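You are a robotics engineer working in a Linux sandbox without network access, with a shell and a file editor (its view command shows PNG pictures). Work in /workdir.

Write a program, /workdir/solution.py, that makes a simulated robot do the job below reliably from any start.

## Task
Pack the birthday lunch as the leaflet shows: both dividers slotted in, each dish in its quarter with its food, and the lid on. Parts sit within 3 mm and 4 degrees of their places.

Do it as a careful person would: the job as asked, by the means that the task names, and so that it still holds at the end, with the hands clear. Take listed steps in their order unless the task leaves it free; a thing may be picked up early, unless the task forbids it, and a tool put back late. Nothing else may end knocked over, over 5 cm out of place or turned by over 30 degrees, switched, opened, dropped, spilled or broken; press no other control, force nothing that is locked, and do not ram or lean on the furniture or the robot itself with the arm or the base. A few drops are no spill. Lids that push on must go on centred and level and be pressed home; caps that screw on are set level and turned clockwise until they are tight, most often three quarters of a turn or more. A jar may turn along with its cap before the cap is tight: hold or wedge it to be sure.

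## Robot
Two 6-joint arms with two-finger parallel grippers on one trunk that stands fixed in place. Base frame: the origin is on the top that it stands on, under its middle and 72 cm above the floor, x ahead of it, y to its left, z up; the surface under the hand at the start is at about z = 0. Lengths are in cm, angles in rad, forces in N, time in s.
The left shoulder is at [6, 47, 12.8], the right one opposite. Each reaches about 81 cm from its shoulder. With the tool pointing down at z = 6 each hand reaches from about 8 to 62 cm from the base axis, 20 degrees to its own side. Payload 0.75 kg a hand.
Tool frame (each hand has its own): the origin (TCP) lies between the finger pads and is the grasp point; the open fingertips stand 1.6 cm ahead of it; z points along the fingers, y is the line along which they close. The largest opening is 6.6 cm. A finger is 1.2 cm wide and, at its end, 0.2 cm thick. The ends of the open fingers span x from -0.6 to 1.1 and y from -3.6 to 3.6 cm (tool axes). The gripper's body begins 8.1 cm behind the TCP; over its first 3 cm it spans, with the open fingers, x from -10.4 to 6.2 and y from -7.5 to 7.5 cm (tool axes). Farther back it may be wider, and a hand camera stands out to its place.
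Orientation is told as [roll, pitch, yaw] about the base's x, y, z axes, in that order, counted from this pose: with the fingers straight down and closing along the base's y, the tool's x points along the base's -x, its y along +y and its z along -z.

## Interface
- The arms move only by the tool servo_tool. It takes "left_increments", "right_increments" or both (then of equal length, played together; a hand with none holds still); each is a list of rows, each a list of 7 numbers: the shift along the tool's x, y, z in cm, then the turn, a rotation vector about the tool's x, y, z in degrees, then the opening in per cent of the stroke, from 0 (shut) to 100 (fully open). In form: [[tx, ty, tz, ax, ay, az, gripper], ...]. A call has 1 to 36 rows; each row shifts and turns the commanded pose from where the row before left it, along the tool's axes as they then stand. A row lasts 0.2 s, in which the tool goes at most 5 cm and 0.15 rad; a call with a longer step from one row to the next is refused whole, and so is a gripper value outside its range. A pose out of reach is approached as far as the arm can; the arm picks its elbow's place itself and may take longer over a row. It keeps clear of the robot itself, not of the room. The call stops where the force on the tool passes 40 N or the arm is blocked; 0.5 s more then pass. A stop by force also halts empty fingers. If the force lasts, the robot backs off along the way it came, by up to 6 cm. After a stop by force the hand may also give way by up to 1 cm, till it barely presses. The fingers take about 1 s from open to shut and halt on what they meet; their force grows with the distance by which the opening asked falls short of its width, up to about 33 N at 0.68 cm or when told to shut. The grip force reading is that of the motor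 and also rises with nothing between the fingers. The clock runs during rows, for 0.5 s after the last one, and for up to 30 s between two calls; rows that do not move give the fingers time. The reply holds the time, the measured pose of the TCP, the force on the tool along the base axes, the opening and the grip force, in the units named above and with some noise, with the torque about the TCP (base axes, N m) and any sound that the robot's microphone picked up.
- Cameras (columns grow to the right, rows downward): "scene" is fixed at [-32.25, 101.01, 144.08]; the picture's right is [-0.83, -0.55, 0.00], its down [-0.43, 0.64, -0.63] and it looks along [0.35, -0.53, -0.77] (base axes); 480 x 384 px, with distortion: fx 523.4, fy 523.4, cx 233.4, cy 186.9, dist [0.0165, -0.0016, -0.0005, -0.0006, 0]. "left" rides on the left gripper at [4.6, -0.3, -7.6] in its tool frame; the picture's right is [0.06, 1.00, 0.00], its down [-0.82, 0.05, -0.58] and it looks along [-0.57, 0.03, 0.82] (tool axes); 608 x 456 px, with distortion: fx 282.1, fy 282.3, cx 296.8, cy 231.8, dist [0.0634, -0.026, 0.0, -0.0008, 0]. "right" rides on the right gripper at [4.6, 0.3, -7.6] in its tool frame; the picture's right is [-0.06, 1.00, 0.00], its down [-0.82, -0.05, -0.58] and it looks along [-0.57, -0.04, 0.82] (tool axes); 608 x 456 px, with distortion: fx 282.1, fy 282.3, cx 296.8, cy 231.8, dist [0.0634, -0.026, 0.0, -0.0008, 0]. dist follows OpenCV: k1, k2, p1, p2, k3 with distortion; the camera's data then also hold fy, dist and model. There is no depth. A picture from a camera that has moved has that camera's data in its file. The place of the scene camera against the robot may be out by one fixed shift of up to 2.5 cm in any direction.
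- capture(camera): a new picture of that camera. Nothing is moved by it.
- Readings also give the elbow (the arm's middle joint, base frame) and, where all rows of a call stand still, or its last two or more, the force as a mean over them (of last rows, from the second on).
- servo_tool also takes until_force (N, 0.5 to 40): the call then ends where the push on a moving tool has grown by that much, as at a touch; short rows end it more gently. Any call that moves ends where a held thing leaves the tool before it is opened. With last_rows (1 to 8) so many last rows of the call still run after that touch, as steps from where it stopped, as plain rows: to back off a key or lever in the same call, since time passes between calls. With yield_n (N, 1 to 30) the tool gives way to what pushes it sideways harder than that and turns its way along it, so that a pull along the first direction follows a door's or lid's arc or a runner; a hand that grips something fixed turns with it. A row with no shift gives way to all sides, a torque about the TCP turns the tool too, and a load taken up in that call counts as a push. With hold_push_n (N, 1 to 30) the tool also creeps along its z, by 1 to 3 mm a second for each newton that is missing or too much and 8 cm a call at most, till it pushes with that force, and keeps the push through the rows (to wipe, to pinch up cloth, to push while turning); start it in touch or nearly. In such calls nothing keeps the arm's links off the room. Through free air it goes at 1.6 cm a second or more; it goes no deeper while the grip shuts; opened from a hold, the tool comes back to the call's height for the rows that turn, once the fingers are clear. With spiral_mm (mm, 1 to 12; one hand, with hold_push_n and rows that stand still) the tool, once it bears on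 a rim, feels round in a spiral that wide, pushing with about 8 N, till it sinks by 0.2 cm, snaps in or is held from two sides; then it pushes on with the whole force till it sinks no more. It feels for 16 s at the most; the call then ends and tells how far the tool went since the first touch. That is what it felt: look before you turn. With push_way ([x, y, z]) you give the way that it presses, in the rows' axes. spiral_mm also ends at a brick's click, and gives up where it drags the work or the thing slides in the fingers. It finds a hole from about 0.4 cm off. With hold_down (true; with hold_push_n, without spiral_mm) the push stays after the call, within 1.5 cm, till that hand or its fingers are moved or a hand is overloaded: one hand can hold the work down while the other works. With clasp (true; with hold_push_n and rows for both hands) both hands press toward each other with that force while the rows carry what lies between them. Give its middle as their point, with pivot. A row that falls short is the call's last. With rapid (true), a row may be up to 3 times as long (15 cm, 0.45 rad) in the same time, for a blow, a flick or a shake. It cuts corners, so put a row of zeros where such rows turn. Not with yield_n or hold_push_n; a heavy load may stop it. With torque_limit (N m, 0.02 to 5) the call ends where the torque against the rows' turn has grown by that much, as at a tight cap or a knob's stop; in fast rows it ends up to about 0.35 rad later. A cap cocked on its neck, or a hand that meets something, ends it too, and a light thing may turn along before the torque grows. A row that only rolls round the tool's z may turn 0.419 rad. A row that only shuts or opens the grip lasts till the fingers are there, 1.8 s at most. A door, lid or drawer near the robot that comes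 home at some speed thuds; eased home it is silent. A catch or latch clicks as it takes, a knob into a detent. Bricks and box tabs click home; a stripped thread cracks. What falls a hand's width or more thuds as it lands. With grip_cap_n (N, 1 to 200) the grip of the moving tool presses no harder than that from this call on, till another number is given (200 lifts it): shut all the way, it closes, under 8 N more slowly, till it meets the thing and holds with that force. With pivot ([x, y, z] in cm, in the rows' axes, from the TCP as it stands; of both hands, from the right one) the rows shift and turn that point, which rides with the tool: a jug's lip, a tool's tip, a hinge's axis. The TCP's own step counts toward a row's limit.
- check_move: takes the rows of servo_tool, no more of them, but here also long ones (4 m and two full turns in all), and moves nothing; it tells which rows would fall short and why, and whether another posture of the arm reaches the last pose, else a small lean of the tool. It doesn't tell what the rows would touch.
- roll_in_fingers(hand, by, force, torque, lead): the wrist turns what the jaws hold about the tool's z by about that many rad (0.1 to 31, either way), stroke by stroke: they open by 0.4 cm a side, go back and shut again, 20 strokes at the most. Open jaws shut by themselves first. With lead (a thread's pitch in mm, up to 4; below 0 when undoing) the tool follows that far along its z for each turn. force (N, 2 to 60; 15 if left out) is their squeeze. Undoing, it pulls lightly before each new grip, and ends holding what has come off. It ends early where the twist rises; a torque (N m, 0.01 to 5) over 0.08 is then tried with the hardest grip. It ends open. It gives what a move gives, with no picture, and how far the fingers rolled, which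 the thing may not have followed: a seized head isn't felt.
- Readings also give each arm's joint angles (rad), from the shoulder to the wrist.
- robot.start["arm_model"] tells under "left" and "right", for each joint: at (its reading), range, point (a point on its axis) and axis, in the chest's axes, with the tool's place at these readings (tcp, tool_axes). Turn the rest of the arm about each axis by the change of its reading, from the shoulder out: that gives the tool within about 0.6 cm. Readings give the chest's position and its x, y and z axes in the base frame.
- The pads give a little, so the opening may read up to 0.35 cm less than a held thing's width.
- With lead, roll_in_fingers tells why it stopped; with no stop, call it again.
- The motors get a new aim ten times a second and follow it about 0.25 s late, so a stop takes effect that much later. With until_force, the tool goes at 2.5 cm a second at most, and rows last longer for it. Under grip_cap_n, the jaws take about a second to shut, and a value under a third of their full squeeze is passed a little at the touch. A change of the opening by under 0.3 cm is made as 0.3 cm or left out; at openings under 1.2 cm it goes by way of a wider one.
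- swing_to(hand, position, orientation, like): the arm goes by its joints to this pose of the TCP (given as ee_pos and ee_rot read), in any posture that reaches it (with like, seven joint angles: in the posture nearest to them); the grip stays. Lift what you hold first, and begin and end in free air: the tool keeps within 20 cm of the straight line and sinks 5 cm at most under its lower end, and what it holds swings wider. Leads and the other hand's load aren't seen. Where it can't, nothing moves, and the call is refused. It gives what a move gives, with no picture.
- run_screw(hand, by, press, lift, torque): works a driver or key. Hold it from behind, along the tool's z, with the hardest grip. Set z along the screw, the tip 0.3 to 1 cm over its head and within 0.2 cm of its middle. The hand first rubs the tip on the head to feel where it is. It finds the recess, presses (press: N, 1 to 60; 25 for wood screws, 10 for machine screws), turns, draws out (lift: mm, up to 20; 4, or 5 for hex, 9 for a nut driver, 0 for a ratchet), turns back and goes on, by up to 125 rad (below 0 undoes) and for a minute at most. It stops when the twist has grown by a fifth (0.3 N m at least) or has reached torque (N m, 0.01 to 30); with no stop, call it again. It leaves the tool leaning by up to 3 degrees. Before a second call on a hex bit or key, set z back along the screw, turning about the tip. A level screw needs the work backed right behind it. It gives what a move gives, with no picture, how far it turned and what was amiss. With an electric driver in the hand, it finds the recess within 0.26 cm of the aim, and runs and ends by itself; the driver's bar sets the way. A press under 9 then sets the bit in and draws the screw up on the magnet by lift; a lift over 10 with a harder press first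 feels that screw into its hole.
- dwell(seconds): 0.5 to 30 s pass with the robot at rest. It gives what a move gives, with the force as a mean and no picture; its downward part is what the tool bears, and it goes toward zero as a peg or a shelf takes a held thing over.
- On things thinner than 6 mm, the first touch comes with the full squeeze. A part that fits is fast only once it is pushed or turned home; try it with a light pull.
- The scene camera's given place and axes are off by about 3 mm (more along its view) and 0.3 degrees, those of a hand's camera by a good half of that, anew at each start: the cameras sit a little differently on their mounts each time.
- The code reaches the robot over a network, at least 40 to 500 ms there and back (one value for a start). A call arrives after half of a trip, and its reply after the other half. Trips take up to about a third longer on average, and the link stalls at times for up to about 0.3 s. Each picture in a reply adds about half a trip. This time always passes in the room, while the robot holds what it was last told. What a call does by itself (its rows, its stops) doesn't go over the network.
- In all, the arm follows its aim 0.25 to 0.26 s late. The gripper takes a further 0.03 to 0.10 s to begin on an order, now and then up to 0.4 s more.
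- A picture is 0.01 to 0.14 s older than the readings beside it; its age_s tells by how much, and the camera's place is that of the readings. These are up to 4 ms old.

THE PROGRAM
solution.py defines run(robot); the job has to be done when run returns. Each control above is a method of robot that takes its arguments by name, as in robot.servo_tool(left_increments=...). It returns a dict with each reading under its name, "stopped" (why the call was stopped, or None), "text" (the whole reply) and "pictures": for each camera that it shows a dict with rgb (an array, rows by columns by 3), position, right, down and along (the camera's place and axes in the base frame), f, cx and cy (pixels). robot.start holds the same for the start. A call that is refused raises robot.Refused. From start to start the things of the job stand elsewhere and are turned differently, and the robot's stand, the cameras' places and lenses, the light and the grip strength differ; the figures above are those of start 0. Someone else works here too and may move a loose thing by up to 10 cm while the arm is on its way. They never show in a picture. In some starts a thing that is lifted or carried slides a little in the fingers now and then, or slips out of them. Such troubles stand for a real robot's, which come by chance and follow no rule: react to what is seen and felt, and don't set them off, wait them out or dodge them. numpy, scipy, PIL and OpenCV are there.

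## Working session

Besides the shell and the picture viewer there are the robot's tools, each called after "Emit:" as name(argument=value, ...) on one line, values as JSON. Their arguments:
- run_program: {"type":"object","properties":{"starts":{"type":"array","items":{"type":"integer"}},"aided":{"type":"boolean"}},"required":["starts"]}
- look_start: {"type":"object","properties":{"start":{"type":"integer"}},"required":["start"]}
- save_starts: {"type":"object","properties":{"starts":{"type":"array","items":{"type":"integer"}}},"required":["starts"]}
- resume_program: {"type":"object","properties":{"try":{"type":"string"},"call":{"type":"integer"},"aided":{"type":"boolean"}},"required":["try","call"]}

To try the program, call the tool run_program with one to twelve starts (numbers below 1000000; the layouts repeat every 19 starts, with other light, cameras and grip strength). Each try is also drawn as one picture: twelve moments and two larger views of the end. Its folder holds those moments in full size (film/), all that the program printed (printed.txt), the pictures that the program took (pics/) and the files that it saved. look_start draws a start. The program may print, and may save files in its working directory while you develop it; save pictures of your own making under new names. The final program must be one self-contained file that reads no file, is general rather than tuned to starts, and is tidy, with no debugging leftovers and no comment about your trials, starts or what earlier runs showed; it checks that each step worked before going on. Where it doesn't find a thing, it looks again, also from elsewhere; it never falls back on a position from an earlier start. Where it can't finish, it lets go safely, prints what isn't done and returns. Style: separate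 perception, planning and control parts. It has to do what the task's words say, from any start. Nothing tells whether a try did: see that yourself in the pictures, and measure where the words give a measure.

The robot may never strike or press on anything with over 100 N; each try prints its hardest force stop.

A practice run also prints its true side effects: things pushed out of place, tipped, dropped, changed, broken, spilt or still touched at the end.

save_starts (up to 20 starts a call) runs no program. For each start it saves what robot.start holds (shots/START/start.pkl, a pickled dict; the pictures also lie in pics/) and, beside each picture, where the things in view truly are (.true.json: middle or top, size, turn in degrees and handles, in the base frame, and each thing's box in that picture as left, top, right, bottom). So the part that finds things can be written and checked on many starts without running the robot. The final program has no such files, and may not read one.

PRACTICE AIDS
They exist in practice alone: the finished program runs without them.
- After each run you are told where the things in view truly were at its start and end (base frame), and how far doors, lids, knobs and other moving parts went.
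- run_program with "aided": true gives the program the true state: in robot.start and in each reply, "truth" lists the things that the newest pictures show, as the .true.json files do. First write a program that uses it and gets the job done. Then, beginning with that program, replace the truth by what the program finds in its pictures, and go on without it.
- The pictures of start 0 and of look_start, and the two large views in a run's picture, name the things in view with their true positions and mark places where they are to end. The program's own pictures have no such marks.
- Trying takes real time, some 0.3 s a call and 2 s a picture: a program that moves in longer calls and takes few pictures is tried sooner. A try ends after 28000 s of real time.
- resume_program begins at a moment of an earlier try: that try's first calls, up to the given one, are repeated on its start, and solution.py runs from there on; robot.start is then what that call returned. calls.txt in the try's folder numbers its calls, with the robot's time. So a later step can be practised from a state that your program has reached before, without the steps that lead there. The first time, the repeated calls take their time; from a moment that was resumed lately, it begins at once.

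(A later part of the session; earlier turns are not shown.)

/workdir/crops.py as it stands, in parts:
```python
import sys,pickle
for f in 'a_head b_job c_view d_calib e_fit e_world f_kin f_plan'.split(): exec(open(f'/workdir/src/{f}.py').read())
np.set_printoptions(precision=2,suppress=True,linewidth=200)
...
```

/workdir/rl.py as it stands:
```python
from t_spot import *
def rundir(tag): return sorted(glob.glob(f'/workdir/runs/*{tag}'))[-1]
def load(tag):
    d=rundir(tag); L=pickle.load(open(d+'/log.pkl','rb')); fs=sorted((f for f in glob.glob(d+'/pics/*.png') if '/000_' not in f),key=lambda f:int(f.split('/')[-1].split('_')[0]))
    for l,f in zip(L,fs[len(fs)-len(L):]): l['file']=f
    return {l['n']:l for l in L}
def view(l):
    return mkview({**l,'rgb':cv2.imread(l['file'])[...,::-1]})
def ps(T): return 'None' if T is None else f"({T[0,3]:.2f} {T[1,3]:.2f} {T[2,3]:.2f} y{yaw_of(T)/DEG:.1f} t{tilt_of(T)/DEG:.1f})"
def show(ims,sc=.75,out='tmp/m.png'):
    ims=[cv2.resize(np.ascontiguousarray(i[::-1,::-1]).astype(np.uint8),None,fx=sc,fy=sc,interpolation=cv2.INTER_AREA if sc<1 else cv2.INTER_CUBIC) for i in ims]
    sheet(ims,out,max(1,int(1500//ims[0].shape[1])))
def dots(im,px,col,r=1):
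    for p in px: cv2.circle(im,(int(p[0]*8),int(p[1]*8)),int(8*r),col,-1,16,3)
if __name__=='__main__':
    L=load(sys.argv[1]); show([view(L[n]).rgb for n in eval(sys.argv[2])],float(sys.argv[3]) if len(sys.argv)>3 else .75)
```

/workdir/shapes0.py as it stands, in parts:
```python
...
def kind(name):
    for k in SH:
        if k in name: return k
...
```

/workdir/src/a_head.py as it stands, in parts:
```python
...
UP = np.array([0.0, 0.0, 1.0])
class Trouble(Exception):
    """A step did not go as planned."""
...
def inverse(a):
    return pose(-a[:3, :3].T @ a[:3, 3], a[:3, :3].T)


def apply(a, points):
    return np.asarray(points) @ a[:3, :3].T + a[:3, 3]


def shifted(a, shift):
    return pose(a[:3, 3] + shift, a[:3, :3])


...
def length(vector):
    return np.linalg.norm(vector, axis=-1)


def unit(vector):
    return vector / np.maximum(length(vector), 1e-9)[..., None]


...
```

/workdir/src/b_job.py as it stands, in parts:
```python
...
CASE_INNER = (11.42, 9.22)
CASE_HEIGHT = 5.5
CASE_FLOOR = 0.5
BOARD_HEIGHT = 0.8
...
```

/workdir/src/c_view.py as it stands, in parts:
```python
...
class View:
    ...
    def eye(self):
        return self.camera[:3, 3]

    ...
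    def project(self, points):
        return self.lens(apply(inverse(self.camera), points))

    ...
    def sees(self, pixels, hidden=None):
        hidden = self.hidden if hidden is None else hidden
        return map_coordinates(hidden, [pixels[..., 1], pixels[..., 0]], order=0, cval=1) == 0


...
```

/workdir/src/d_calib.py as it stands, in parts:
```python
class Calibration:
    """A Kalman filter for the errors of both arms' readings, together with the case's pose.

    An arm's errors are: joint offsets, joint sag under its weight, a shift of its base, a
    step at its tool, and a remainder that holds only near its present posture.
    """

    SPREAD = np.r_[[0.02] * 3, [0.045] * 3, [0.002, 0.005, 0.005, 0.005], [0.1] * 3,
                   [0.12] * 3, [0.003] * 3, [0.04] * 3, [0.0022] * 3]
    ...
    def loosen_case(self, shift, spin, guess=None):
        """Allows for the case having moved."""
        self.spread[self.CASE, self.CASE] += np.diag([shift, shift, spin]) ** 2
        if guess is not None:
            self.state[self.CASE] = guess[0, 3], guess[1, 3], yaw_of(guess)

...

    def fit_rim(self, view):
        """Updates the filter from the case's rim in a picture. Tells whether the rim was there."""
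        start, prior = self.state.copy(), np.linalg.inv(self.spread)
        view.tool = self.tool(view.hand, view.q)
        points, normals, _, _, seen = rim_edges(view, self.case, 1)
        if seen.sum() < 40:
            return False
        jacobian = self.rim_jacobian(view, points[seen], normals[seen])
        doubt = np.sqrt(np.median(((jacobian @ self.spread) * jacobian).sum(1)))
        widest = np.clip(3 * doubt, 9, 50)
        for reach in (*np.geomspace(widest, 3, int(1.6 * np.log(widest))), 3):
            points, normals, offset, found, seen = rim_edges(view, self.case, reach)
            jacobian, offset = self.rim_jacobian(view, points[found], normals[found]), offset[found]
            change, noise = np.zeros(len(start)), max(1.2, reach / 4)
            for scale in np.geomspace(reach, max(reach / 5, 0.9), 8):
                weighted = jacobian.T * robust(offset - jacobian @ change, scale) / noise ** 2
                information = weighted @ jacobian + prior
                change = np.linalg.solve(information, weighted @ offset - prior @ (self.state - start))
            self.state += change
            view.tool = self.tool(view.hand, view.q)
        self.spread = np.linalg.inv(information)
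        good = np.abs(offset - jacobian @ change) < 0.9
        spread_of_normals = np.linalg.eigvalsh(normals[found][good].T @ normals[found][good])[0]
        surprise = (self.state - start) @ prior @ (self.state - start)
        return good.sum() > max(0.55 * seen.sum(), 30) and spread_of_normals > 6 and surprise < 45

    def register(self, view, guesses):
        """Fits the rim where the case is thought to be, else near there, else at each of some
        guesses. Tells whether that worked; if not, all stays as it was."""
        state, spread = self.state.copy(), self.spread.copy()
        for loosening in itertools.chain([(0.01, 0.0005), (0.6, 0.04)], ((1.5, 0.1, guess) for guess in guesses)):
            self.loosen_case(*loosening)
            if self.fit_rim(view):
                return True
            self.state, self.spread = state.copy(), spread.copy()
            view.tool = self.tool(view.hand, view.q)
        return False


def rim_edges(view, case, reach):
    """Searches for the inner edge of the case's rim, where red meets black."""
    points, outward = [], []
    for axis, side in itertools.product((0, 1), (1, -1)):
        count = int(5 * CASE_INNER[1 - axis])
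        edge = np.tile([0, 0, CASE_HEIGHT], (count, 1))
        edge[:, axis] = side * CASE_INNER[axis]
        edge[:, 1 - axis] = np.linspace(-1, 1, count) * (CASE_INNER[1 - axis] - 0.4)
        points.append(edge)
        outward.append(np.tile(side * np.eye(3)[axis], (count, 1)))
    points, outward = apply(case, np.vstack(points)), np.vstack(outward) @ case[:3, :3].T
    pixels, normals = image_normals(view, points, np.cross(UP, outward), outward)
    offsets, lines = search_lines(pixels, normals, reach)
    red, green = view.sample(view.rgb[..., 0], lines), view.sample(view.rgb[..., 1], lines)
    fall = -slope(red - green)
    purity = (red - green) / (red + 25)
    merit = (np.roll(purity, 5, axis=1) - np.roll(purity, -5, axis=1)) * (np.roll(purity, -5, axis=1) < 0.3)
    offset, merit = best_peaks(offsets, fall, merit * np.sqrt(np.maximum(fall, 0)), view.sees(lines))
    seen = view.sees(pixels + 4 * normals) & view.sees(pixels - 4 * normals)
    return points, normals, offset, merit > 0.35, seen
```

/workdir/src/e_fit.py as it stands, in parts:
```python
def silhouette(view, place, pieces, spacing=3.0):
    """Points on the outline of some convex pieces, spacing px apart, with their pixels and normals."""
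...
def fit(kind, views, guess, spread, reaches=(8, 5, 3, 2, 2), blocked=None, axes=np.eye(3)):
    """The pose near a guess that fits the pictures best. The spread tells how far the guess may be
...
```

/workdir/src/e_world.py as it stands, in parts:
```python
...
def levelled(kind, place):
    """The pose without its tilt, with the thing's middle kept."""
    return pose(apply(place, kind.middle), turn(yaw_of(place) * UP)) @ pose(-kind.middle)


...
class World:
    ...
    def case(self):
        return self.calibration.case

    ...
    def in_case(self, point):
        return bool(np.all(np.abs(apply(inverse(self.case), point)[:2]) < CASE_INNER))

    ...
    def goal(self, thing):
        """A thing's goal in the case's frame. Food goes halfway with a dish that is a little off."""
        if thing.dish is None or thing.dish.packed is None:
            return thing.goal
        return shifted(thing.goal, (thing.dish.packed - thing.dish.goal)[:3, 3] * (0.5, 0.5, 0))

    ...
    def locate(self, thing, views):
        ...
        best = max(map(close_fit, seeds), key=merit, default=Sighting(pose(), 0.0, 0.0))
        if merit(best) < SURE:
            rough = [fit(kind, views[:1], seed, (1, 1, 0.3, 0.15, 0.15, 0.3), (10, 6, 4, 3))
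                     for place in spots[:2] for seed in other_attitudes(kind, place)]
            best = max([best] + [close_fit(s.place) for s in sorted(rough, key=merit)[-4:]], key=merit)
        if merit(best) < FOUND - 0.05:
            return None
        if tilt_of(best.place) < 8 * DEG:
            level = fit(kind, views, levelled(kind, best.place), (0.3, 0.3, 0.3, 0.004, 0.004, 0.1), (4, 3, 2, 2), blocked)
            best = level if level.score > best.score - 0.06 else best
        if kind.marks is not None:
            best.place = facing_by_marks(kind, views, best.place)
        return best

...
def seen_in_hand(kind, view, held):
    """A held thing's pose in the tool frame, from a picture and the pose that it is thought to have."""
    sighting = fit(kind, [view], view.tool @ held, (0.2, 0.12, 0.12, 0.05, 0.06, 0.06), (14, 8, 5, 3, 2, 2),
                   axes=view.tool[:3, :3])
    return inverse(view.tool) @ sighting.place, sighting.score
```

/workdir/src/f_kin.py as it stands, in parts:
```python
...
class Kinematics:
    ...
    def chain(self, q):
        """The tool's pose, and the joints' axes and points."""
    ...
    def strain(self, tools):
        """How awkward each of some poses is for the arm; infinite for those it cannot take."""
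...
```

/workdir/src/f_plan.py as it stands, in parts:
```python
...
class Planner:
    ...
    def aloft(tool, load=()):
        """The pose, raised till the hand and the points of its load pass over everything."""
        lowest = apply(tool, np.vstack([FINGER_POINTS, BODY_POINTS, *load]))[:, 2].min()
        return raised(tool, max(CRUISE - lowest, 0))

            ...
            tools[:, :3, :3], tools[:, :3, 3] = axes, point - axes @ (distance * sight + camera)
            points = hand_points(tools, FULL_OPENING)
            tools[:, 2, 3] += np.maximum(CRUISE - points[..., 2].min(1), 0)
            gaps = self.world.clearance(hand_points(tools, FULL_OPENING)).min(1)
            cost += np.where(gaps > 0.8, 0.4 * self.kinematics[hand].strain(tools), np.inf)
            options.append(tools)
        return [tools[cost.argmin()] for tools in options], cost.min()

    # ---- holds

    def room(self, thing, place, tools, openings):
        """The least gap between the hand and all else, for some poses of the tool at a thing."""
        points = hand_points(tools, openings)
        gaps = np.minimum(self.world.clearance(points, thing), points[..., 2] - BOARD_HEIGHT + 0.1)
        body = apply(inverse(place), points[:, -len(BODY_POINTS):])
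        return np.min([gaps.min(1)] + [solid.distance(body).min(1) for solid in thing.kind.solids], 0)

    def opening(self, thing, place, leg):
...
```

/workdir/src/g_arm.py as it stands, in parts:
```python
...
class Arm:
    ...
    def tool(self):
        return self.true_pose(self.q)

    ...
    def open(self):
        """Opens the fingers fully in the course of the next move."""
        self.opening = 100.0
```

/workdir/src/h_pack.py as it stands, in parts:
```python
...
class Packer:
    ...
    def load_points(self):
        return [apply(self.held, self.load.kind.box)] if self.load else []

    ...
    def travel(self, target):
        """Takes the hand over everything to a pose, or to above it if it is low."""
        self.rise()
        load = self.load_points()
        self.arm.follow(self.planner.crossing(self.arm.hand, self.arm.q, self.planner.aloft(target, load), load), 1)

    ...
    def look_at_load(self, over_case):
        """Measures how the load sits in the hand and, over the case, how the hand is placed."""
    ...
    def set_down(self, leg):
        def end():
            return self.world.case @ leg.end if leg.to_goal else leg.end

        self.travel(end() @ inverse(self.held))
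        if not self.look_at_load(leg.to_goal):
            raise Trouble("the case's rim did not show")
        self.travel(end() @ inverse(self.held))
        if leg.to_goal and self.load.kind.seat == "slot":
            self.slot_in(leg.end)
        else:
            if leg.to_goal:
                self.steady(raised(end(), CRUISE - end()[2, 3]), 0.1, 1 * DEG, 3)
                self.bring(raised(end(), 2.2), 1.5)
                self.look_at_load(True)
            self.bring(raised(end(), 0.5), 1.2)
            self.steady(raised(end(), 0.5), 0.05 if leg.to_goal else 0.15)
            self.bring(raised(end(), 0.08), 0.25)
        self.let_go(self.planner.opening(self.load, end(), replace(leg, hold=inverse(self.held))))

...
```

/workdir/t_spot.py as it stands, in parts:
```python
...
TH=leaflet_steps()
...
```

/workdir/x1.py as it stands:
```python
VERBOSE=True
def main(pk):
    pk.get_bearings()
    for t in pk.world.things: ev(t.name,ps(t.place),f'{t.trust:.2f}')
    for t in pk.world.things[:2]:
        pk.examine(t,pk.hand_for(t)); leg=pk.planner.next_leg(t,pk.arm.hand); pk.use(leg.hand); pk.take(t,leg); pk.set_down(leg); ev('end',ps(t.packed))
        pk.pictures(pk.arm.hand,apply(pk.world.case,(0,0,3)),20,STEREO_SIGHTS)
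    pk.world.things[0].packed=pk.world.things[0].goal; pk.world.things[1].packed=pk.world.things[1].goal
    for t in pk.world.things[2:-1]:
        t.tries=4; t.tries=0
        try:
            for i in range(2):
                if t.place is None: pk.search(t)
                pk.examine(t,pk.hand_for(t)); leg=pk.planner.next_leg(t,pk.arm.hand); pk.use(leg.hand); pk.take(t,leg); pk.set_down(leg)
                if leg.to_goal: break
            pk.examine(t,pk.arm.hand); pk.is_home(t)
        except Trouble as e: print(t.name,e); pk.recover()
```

View /workdir/tmp/m.png

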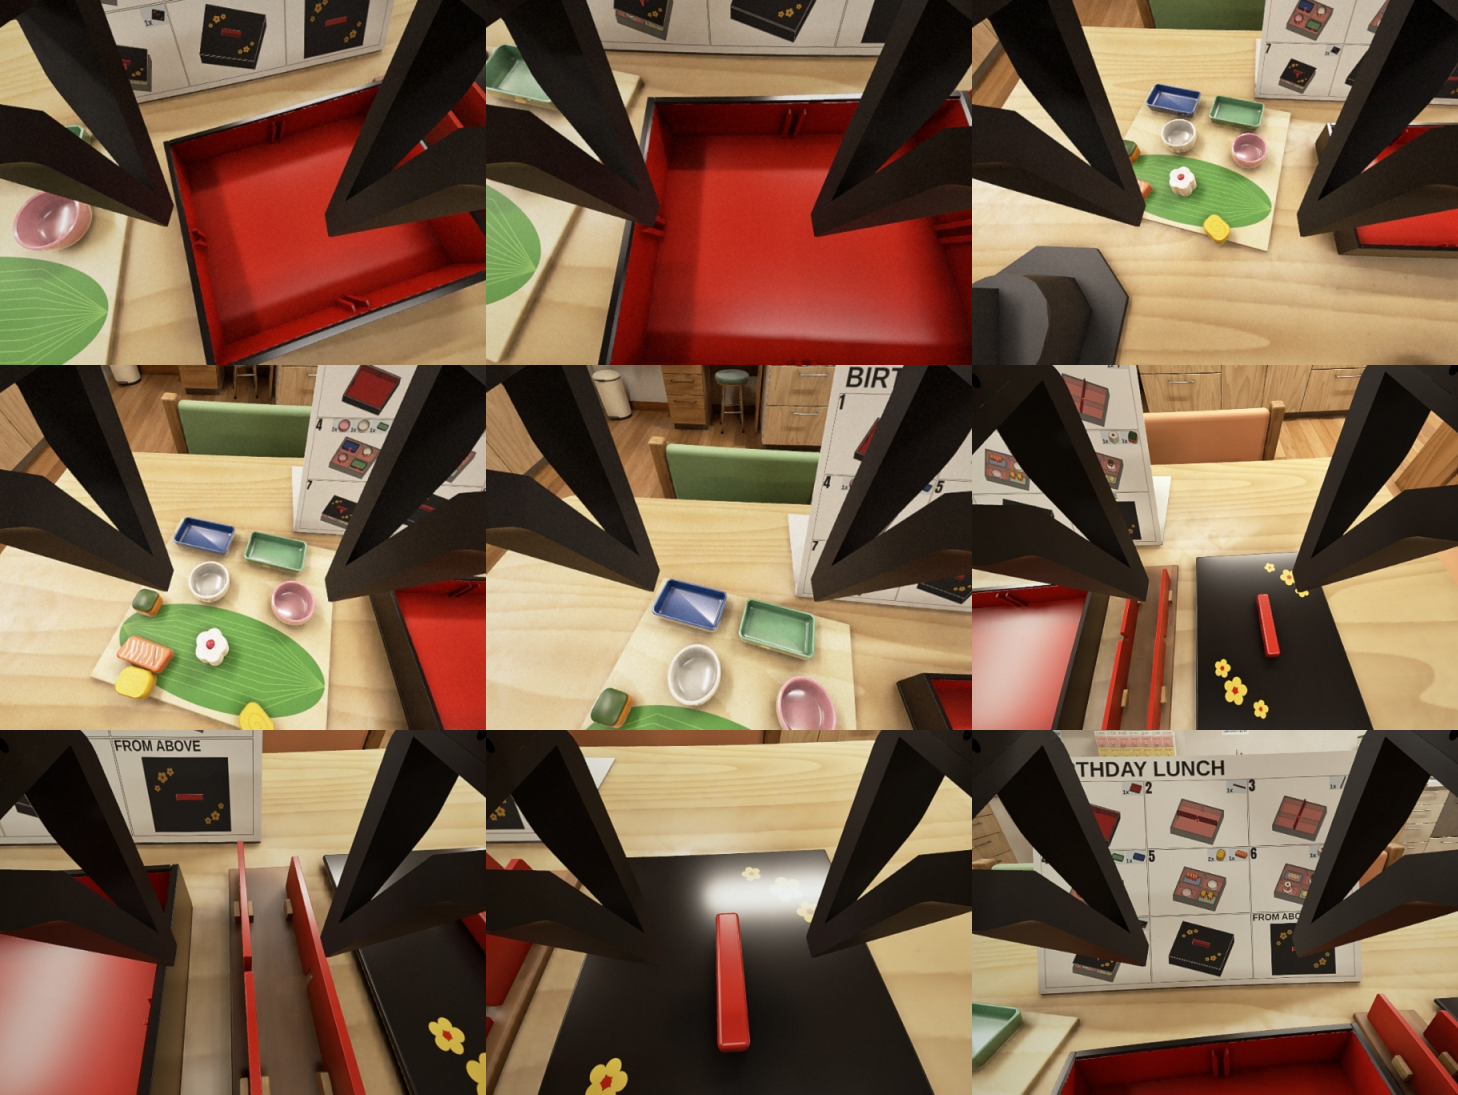

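```bash
cd /workdir && python3 rl.py 011_start19 "[34,48,63,67,71,81]" .8
```

```text
(no output)
```

View /workdir/tmp/m.png

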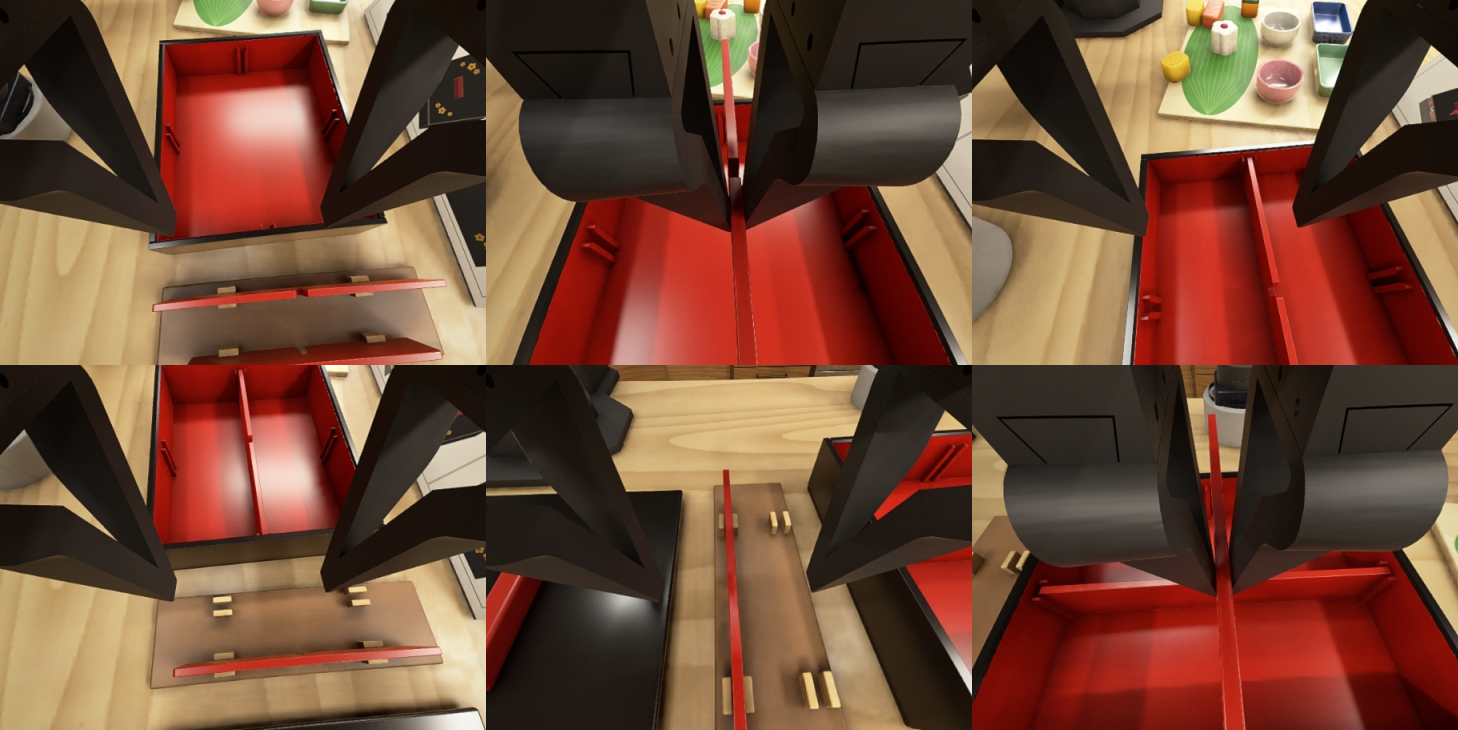

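```bash
cd /workdir && cat > ov.py <<'EOF'
from rl import *
L=load(sys.argv[1]); ims=[]
for n in eval(sys.argv[2]):
    l=L[n]; v=view(l); im=v.rgb.astype(np.uint8).copy()
    cv2.drawContours(im,cv2.findContours(v.hidden,cv2.RETR_LIST,cv2.CHAIN_APPROX_NONE)[0],-1,(0,120,255),1)
    P,nm,off,found,seen=rim_edges(v,l['case'],6); px=v.project(P)
    dots(im,px[seen&found&(abs(off)<1)],(0,255,0)); dots(im,px[seen&found&(abs(off)>=1)],(255,255,0)); dots(im,px[seen&~found],(255,0,255))
    for th,(name,place,packed,trust) in zip(TH,l['things']):
        T=l['case']@packed if packed is not None else place
        if l['load']==name and place is None: T=v.tool@l['held']
        if T is None or apply(inverse(v.camera),T[:3,3])[2]<2: continue
        for pa in th.kind.patches:
            p=silhouette(v,T,pa.pieces,6)[1]; dots(im,p[v.sees(p)],(0,255,255),.6)
    ims.append(im)
show(ims,float(sys.argv[3]) if len(sys.argv)>3 else 1.2)
EOF
python3 ov.py 011_start19 "[81,69]"
```

```text
(no output)
```

View /workdir/tmp/m.png

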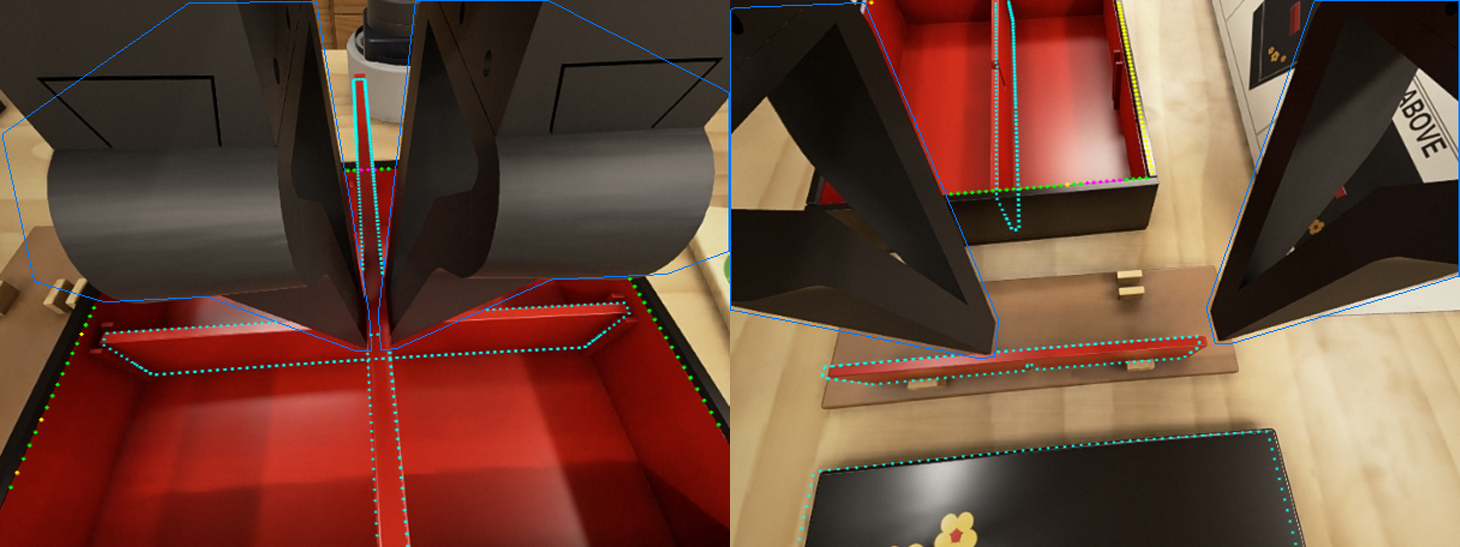

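```bash
cd /workdir && python3 - <<'EOF'
def sub(p,*pairs):
    s=open('/workdir/src/'+p).read()
    for a,b in zip(pairs[::2],pairs[1::2]):
        assert a in s,(p,a); s=s.replace(a,b)
    open('/workdir/src/'+p,'w').write(s)
open('/workdir/ed.py','w').write('''def sub(p,*pairs):
    p=p if '/' in p else '/workdir/src/'+p; s=open(p).read()
    for a,b in zip(pairs[::2],pairs[1::2]):
        assert a in s,(p,a); s=s.replace(a,b)
    open(p,'w').write(s)
def cut(p,a,b,new):
    p=p if '/' in p else '/workdir/src/'+p; s=open(p).read(); i=s.index(a); j=s.index(b,i) if b else len(s); open(p,'w').write(s[:i]+new+s[j:])
''')
from ed import *
sub('d_calib.py','''    def fit_rim(self, view):
        """Updates the filter from the case's rim in a picture. Tells whether the rim was there."""''',
'''    def fit_rim(self, view, directions):
        """Updates the filter from the case's rim in a picture. Tells whether the rim was there,
        and showed sides of at least so many directions."""''',
"        if seen.sum() < 40:","        if seen.sum() < 20:",
'''        good = np.abs(offset - jacobian @ change) < 0.9
        spread_of_normals = np.linalg.eigvalsh(normals[found][good].T @ normals[found][good])[0]
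''','''        good = np.bincount(RIM_AXES[found][np.abs(offset - jacobian @ change) < 1.0], minlength=2)
        due = np.bincount(RIM_AXES[seen], minlength=2)
''',
"        return good.sum() > max(0.55 * seen.sum(), 30) and spread_of_normals > 6 and surprise < 45",
"        return (good.sum() > 0.5 * due.sum() and np.all(good > 0.3 * due - 4)\n                and np.sum(good >= 12) >= directions and surprise < 45)",
'''        for loosening in itertools.chain([(0.01, 0.0005), (0.6, 0.04)], ((1.5, 0.1, guess) for guess in guesses)):
            self.loosen_case(*loosening)
            if self.fit_rim(view):''','''        options = itertools.chain([(1, 0.01, 0.0005), (2, 0.6, 0.04)], ((2, 1.5, 0.1, guess) for guess in guesses))
        for directions, *loosening in options:
            self.loosen_case(*loosening)
            if self.fit_rim(view, directions):''')
cut('d_calib.py','def rim_edges','    pixels, normals = image_normals','''def rim_edges(view, case, reach):
    """Searches for the inner edge of the case's rim, where red meets black."""
    points, outward = apply(case, RIM_POINTS), RIM_OUTWARD @ case[:3, :3].T
''')
sub('d_calib.py','class Calibration:','''def rim_points():
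    """Points on the inner edge of the case's rim, their outward directions, and the axes of those."""
    for axis, side in itertools.product((0, 1), (1, -1)):
        outward, along = side * np.eye(3)[axis], np.eye(3)[1 - axis]
        for offset in np.arange(0.4 - CASE_INNER[1 - axis], CASE_INNER[1 - axis] - 0.39, 0.35):
            yield CASE_INNER[axis] * outward + offset * along + CASE_HEIGHT * UP, outward, axis


RIM_POINTS, RIM_OUTWARD, RIM_AXES = (np.array(column) for column in zip(*rim_points()))


class Calibration:''')
sub('f_plan.py','''    # ---- holds
''','''    def rim_standpoint(self, hand, camera, tool, breadth):
        """A pose near the given one from which the camera sees sides of the case's rim of both
        directions, past the shut fingers and a load of some breadth."""
        ahead = unit(tool[:3, 0] * (1, 1, 0))
        shifts = np.array([along * ahead + up * UP for along in range(-8, 9) for up in (0, 2, 4)])
        tools = np.array([shifted(tool, shift) for shift in shifts])
        rays = (apply(self.world.case, RIM_POINTS) - tools[:, None, :3, 3]) @ tool[:3, :3] - camera
        x, y = rays[..., 0] / rays[..., 2], np.abs(rays[..., 1] / rays[..., 2])
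        seen = (x > -0.47) & (x < 0.03) & (y > 0.08 + breadth / 17) & (y < 0.85)
        fewest = np.minimum(*(seen[:, RIM_AXES == axis].sum(1) for axis in (0, 1)))
        cost = 0.5 * length(shifts) - np.minimum(fewest, 24) + self.kinematics[hand].strain(tools)
        return tools[cost.argmin()]

    # ---- holds
''')
sub('e_world.py','''            level = fit(kind, views, levelled(kind, best.place), (0.3, 0.3, 0.3, 0.004, 0.004, 0.1), (4, 3, 2, 2), blocked)
            best = level if level.score > best.score - 0.06 else best
''','''            upright, ray = levelled(kind, best.place), unit(views[0].eye - apply(best.place, kind.middle))
            levels = [CASE_FLOOR, thing.goal[2, 3]] if self.in_case(upright[:3, 3]) else [0, BOARD_HEIGHT]
            rise = min(levels - upright[2, 3], key=abs)
            upright = shifted(upright, ray * rise / ray[2] * (abs(rise) < 0.45))
            resting = fit(kind, views, upright, (0.3, 0.3, 0.04, 0.003, 0.003, 0.1), (5, 3, 2, 2), blocked)
            best = resting if resting.score > best.score - 0.12 else best
''','''    sighting = fit(kind, [view], view.tool @ held, (0.2, 0.12, 0.12, 0.05, 0.06, 0.06), (14, 8, 5, 3, 2, 2),
                   axes=view.tool[:3, :3])
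''','''    spread = (0.1, 0.12, 0.02, 0.02, 0.002, 0.06) if kind.seat == "slot" else (0.2, 0.12, 0.12, 0.05, 0.06, 0.06)
    sighting = fit(kind, [view], view.tool @ held, spread, (14, 8, 5, 3, 2, 2), axes=view.tool[:3, :3])
''')
sub('h_pack.py','''        self.travel(end() @ inverse(self.held))
        if not self.look_at_load(leg.to_goal):
            raise Trouble("the case's rim did not show")
''','''        over = self.planner.aloft(end() @ inverse(self.held), self.load_points())
        if leg.to_goal:
            over = self.planner.rim_standpoint(self.arm.hand, self.arm.camera, over, leg.width)
        self.travel(over)
        if not self.look_at_load(leg.to_goal):
            raise Trouble("the case's rim did not show")
''')
EOF
./build.sh dev.py x1.py && python3 -c "import solution" && rm -f events.txt
```

```text
(no output)
```

Emit:
run_program(starts=[19], aided=true)

```text
start 19: the program ran to its end; ended at 672 s after 470 calls; force stops 0; side effects: none; picture: runs/012_start19/film.png
truly, at the start (base frame, cm): lacquer lunch case middle [27.2, -3.6, 2.8], turned -88.0 degrees; long divider middle [29.5, -20.0, 2.8], turned 0.0 degrees; short divider middle [29.5, -24.4, 2.8], turned 0.0 degrees; blue oblong dish middle [44.2, 35.3, 1.8], turned -102.0 degrees; green oblong dish middle [41.6, 23.1, 1.8], turned -102.0 degrees; white round dish middle [35.4, 33.1, 2.2], turned -102.0 degrees; pink round dish middle [32.8, 20.8, 2.2], turned -102.0 degrees; grilled salmon piece middle [25.5, 39.8, 1.8], turned -102.0 degrees; omelette slice middle [22.4, 39.8, 2.0], turned 169.0 degrees; omelette slice middle [19.3, 25.5, 2.0], turned 138.0 degrees; simmered pumpkin piece middle [32.0, 41.5, 2.3], turned -102.0 degrees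; moulded rice middle [26.6, 31.4, 2.4], turned -156.0 degrees; lacquer lid middle [30.5, -38.5, 1.5], turned 0.0 degrees; cypress serving board middle [33.0, 29.5, 0.4], turned -102.0 degrees; birthday lunch leaflet middle [56.2, -1.8, 13.3], turned -92.0 degrees; divider stand middle [29.5, -22.2, 1.0], turned 0.0 degrees
truly, at the end (base frame, cm): lacquer lunch case middle [27.2, -3.7, 2.8], turned -88.0 degrees; long divider middle [27.2, -3.6, 2.6], turned -88.0 degrees; short divider middle [27.2, -3.6, 2.6], turned 2.0 degrees; blue oblong dish middle [32.0, 2.2, 1.6], turned -88.0 degrees; green oblong dish middle [22.9, -9.3, 1.6], turned 92.0 degrees; white round dish middle [31.9, -9.2, 2.0], turned 139.0 degrees; pink round dish middle [22.3, 2.0, 2.0], turned 169.0 degrees; grilled salmon piece middle [32.0, 2.2, 2.0], turned -87.0 degrees; omelette slice middle [22.7, -6.9, 2.2], turned -89.0 degrees; omelette slice middle [23.0, -11.6, 2.2], turned -90.0 degrees; simmered pumpkin piece middle [32.0, -9.7, 2.5], turned 93.0 degrees; moulded rice middle [22.3, 1.9, 2.6], turned -17.0 degrees; lacquer lid middle [30.5, -38.5, 1.5], turned 0.0 degrees; divider stand middle [29.5, -22.5, 1.0], turned 0.0 degrees; birthday lunch leaflet middle [56.2, -1.8, 13.3], turned -92.0 degrees; cypress serving board middle [33.0, 29.5, 0.4], turned -102.0 degrees
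green dish the case's rim did not show
calls 470 t 671.6
```

```bash
cd /workdir; grep -v "rim True\|confirm" runs/012_start19/events.txt | tail -n +13
```

```text
36 locate long divider r 0.71/0.98 (29.70 -20.03 0.80 y1.0 t0.1) true(29.5 -20.0 0.8 y0.0 t0)
47   took r goal cost 0.5 pitch 0 open 2.10 w 0.4
49   inhand 0.48 [-0.06 -0.02 -0.01  0.18 -0.01  0.13] true(27.5 -9.7 6.9 y-88.0 t0) (27.63 -9.69 6.95 y-87.1 t0.2)
60   inhand 0.55 [-0.11  0.01 -0.01  0.16 -0.07  0.02] true(27.3 -3.5 5.9 y-88.0 t4) (27.34 -3.22 6.68 y-87.6 t3.5)
71 end (0.08 -0.11 0.68 y0.2 t0.2)
79 locate short divider r 0.72/0.96 (29.67 -24.49 0.92 y0.5 t0.1) true(29.5 -24.6 0.8 y0.0 t0)
91   took r goal cost 0.7 pitch 0 open 2.10 w 0.4
93   inhand 0.85 [-0.18 -0.02 -0.01 -0.03 -0.06  0.08] true(29.9 -3.3 8.5 y2.0 t0) (30.03 -3.21 8.75 y2.3 t0.3)
97   inhand 0.88 [-0.03 -0.   -0.01  0.16 -0.03 -0.05] true(27.0 -3.8 5.9 y2.0 t4) (26.95 -3.66 6.70 y2.6 t4.6)
108 end (-0.02 -0.00 0.74 y90.0 t0.4)
117 locate pink dish l 0.78/0.80 (32.59 20.95 1.00 y2.8 t0.0) true(32.8 20.8 0.8 y-102.0 t0)
125   took l goal cost 0.0 pitch 0 open 6.60 w 5.77
127   inhand 0.99 [-0.1  -0.   -0.07  0.45 -0.08  0.19] true(22.4 1.9 8.5 y168.0 t0) (22.40 1.94 8.73 y-88.0 t0.2)
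132   inhand 0.99 [-0.   -0.   -0.    0.08 -0.15  0.15] true(22.4 1.9 2.6 y169.0 t0) (22.37 2.00 2.74 y-87.8 t0.4)
146 locate pink dish l 0.86/0.81 (22.21 1.85 0.72 y-0.0 t0.0) true(22.3 1.9 0.6 y169.0 t0)
146   home True [0.07 0.22 0.   0.04] (-5.78 -4.78 0.72 y87.6 t0.0)
150 locate white dish l 0.85/0.83 (35.06 33.17 1.05 y0.5 t0.0) true(35.4 33.1 0.8 y-102.0 t0)
161   took l goal cost 3.6 pitch 25 open 6.60 w 5.77
163   inhand 0.57 [-0.18  0.09  0.02  1.38  0.59 -0.21] true(25.3 -5.6 10.4 y140.0 t0) (25.39 -5.54 10.66 y-118.1 t1.5)
169   inhand 0.61 [-0.04 -0.    0.07  0.27 -0.75 -0.07] true(31.9 -9.3 2.0 y140.0 t2) (32.20 -9.24 2.30 y-117.6 t0.4)
185 locate white dish l 0.82/0.87 (32.01 -9.32 0.78 y0.3 t0.2) true(31.9 -9.3 0.6 y140.0 t0)
185   home False [0.17 0.28 0.   0.15] (5.77 4.55 0.78 y87.9 t0.2)
190 locate green dish l 0.78/0.84 (41.37 23.24 0.79 y78.7 t0.1) true(41.6 23.1 0.8 y-102.0 t0)
199   took l goal cost 6.0 pitch 12 open 1.90 w 0.22
201   inhand 0.77 [ 0.01  0.09  0.06 -4.85  1.49  2.17] true(22.7 -8.7 6.4 y92.0 t5) (22.87 -8.81 6.67 y-88.9 t5.3)
201   rim False (27.22 -3.73 0.00 y-87.6 t0.0)
201 !! green dish the case's rim did not show
206 locate blue dish l 0.72/0.78 (43.77 35.39 1.01 y78.7 t0.1) true(44.2 35.3 0.8 y-102.0 t0)
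215   took l goal cost 2.8 pitch 6 open 1.90 w 0.22
217   inhand 0.94 [ 0.09 -0.14  0.35  5.35 -0.74  0.63] true(31.8 3.2 8.1 y-89.0 t6) (31.56 3.27 8.58 y91.7 t5.4)
223   inhand 0.94 [-0.   -0.01 -0.    0.61  0.66  0.02] true(31.9 1.9 2.5 y-88.0 t1) (31.81 2.05 2.77 y92.7 t0.7)
231 locate blue dish l 0.86/0.77 (31.99 2.12 0.81 y92.6 t1.6) true(32.0 2.1 0.6 y-88.0 t0)
231   home False [0.33 0.31 0.18 1.59] (-5.72 5.03 0.81 y-179.8 t1.6)
235 locate omelette l 0.85/1.00 (18.99 25.47 0.83 y139.4 t0.0) true(19.3 25.5 0.8 y138.0 t0)
246   took l relay cost 9.6 pitch 0 open 4.42 w 2.64
248   inhand 0.68 [-0.18  0.01  0.12 -0.46  2.33  0.01] true(11.6 0.1 7.0 y59.0 t0) (11.52 -0.03 6.79 y59.3 t2.7)
260 locate omelette r 0.85/0.99 (11.47 0.06 0.06 y59.1 t0.0) true(11.5 0.2 0.0 y59.0 t0)
269   took r goal cost 4.2 pitch 6 open 4.42 w 2.67
272   inhand 0.93 [-0.07 -0.01  0.03  0.13  1.92  0.14] true(20.0 -11.4 9.0 y-88.0 t1) (20.08 -11.53 8.95 y-87.4 t2.2)
276   inhand 0.83 [-0.01  0.01  0.02  0.24  0.83 -1.21] true(22.9 -11.1 2.8 y-88.0 t2) (22.87 -11.21 2.86 y-86.4 t0.6)
286 locate omelette r 0.63/0.32 (23.34 -11.83 0.81 y-90.8 t0.0) true(23.0 -11.8 1.0 y-89.0 t0)
286   home False [0.68 0.01 3.32 0.  ] (7.93 -4.27 0.81 y-3.3 t0.0)
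291 locate omelette l 0.78/1.00 (22.00 39.76 0.85 y170.5 t0.0) true(22.4 39.8 0.8 y169.0 t0)
304   took l relay cost 7.9 pitch 0 open 5.42 w 3.63
306   inhand 0.67 [-0.08  0.    0.16  0.77  2.06  0.09] true(11.7 -5.0 5.9 y-151.0 t1) (11.76 -4.99 5.69 y-150.2 t1.8)
325 locate omelette r 0.93/0.99 (11.26 -4.93 0.05 y-149.8 t0.0) true(11.2 -4.8 0.0 y-150.0 t0)
337   took r goal cost 2.5 pitch 6 open 4.42 w 2.67
339   inhand 0.89 [-0.08 -0.    0.16  1.09  0.73  0.16] true(23.7 -7.2 10.8 y-88.0 t1) (23.84 -7.22 10.85 y-87.4 t1.6)
342   inhand 0.87 [-0.03 -0.01  0.03 -0.53  1.92 -0.1 ] true(22.6 -7.4 2.9 y-88.0 t1) (22.67 -7.37 2.94 y-87.5 t2.2)
355 locate omelette r 0.71/0.39 (22.62 -6.91 0.82 y-90.5 t0.0) true(22.7 -6.9 1.0 y-89.0 t0)
355   home False [0.27 0.02 2.99 0.01] (3.11 -4.74 0.82 y-3.0 t0.0)
360 locate salmon l 0.80/0.94 (25.04 39.82 0.84 y-101.4 t0.1) true(25.5 39.8 0.8 y-102.0 t0)
370   took l goal cost 1.2 pitch 0 open 4.45 w 2.73
372   inhand 0.72 [ 0.12  0.01  0.11 -1.94 -3.07  0.5 ] true(32.1 3.1 9.9 y-88.0 t1) (32.01 3.26 9.96 y-88.4 t2.6)
378   inhand 0.67 [-0.04  0.02  0.06 -0.97 -0.43 -0.14] true(32.2 2.1 2.6 y-87.0 t3) (32.14 2.20 2.71 y-87.3 t1.0)
391 locate salmon l 0.69/0.95 (31.92 2.48 0.88 y-86.7 t0.0) true(32.0 2.2 1.0 y-87.0 t0)
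391   home True [0.08 0.08 0.87 0.01] (-5.83 4.93 0.88 y0.9 t0.0)
395 locate rice l 0.80/1.00 (26.16 31.53 0.89 y60.8 t0.0) true(26.6 31.4 0.8 y-156.0 t0)
405   took l goal cost 2.5 pitch 0 open 5.30 w 3.6
407   inhand 0.65 [ 0.13 -0.01  0.03  0.61 -0.05 -0.83] true(22.2 1.8 6.5 y-16.0 t0) (22.18 1.89 6.55 y-158.8 t0.3)
414   inhand 0.67 [ 0.01  0.01 -0.01 -0.38  0.04  0.22] true(22.2 2.1 2.6 y-17.0 t1) (22.17 2.21 2.73 y-159.4 t1.0)
430 locate rice l 0.85/0.98 (22.24 1.94 1.03 y-160.3 t0.0) true(22.3 1.9 1.0 y-17.0 t0)
430   home True [0.11 0.13 0.72 0.04] (-5.72 -4.81 1.03 y-72.7 t0.0)
434 locate pumpkin l 0.66/1.00 (31.29 41.36 1.05 y-11.4 t9.0) true(32.0 41.5 0.8 y-102.0 t0)
446   took l goal cost 6.7 pitch 18 open 4.62 w 3.01
448   inhand 0.56 [ 0.17 -0.07  0.    0.44 -0.26  2.63] true(32.0 -8.9 9.8 y92.0 t9) (32.26 -8.57 10.29 y179.9 t1.5)
454   inhand 0.67 [-0.02  0.01  0.06 -0.43  1.1  -1.59] true(31.7 -9.5 2.5 y94.0 t10) (31.99 -9.25 2.92 y-176.4 t1.2)
454   rim False (27.27 -3.57 0.00 y-87.7 t0.0)
470 locate pumpkin l 0.68/1.00 (32.09 -9.59 1.09 y-176.7 t0.0) true(32.0 -9.7 1.0 y93.0 t0)
470   home False [0.42 0.19 0.99 0.02] (6.21 4.58 1.09 y-89.0 t0.0)
```

```bash
cd /workdir && python3 ov.py 012_start19 "[201,217,454,434,448,231]" .82
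```

```text
(no output)
```

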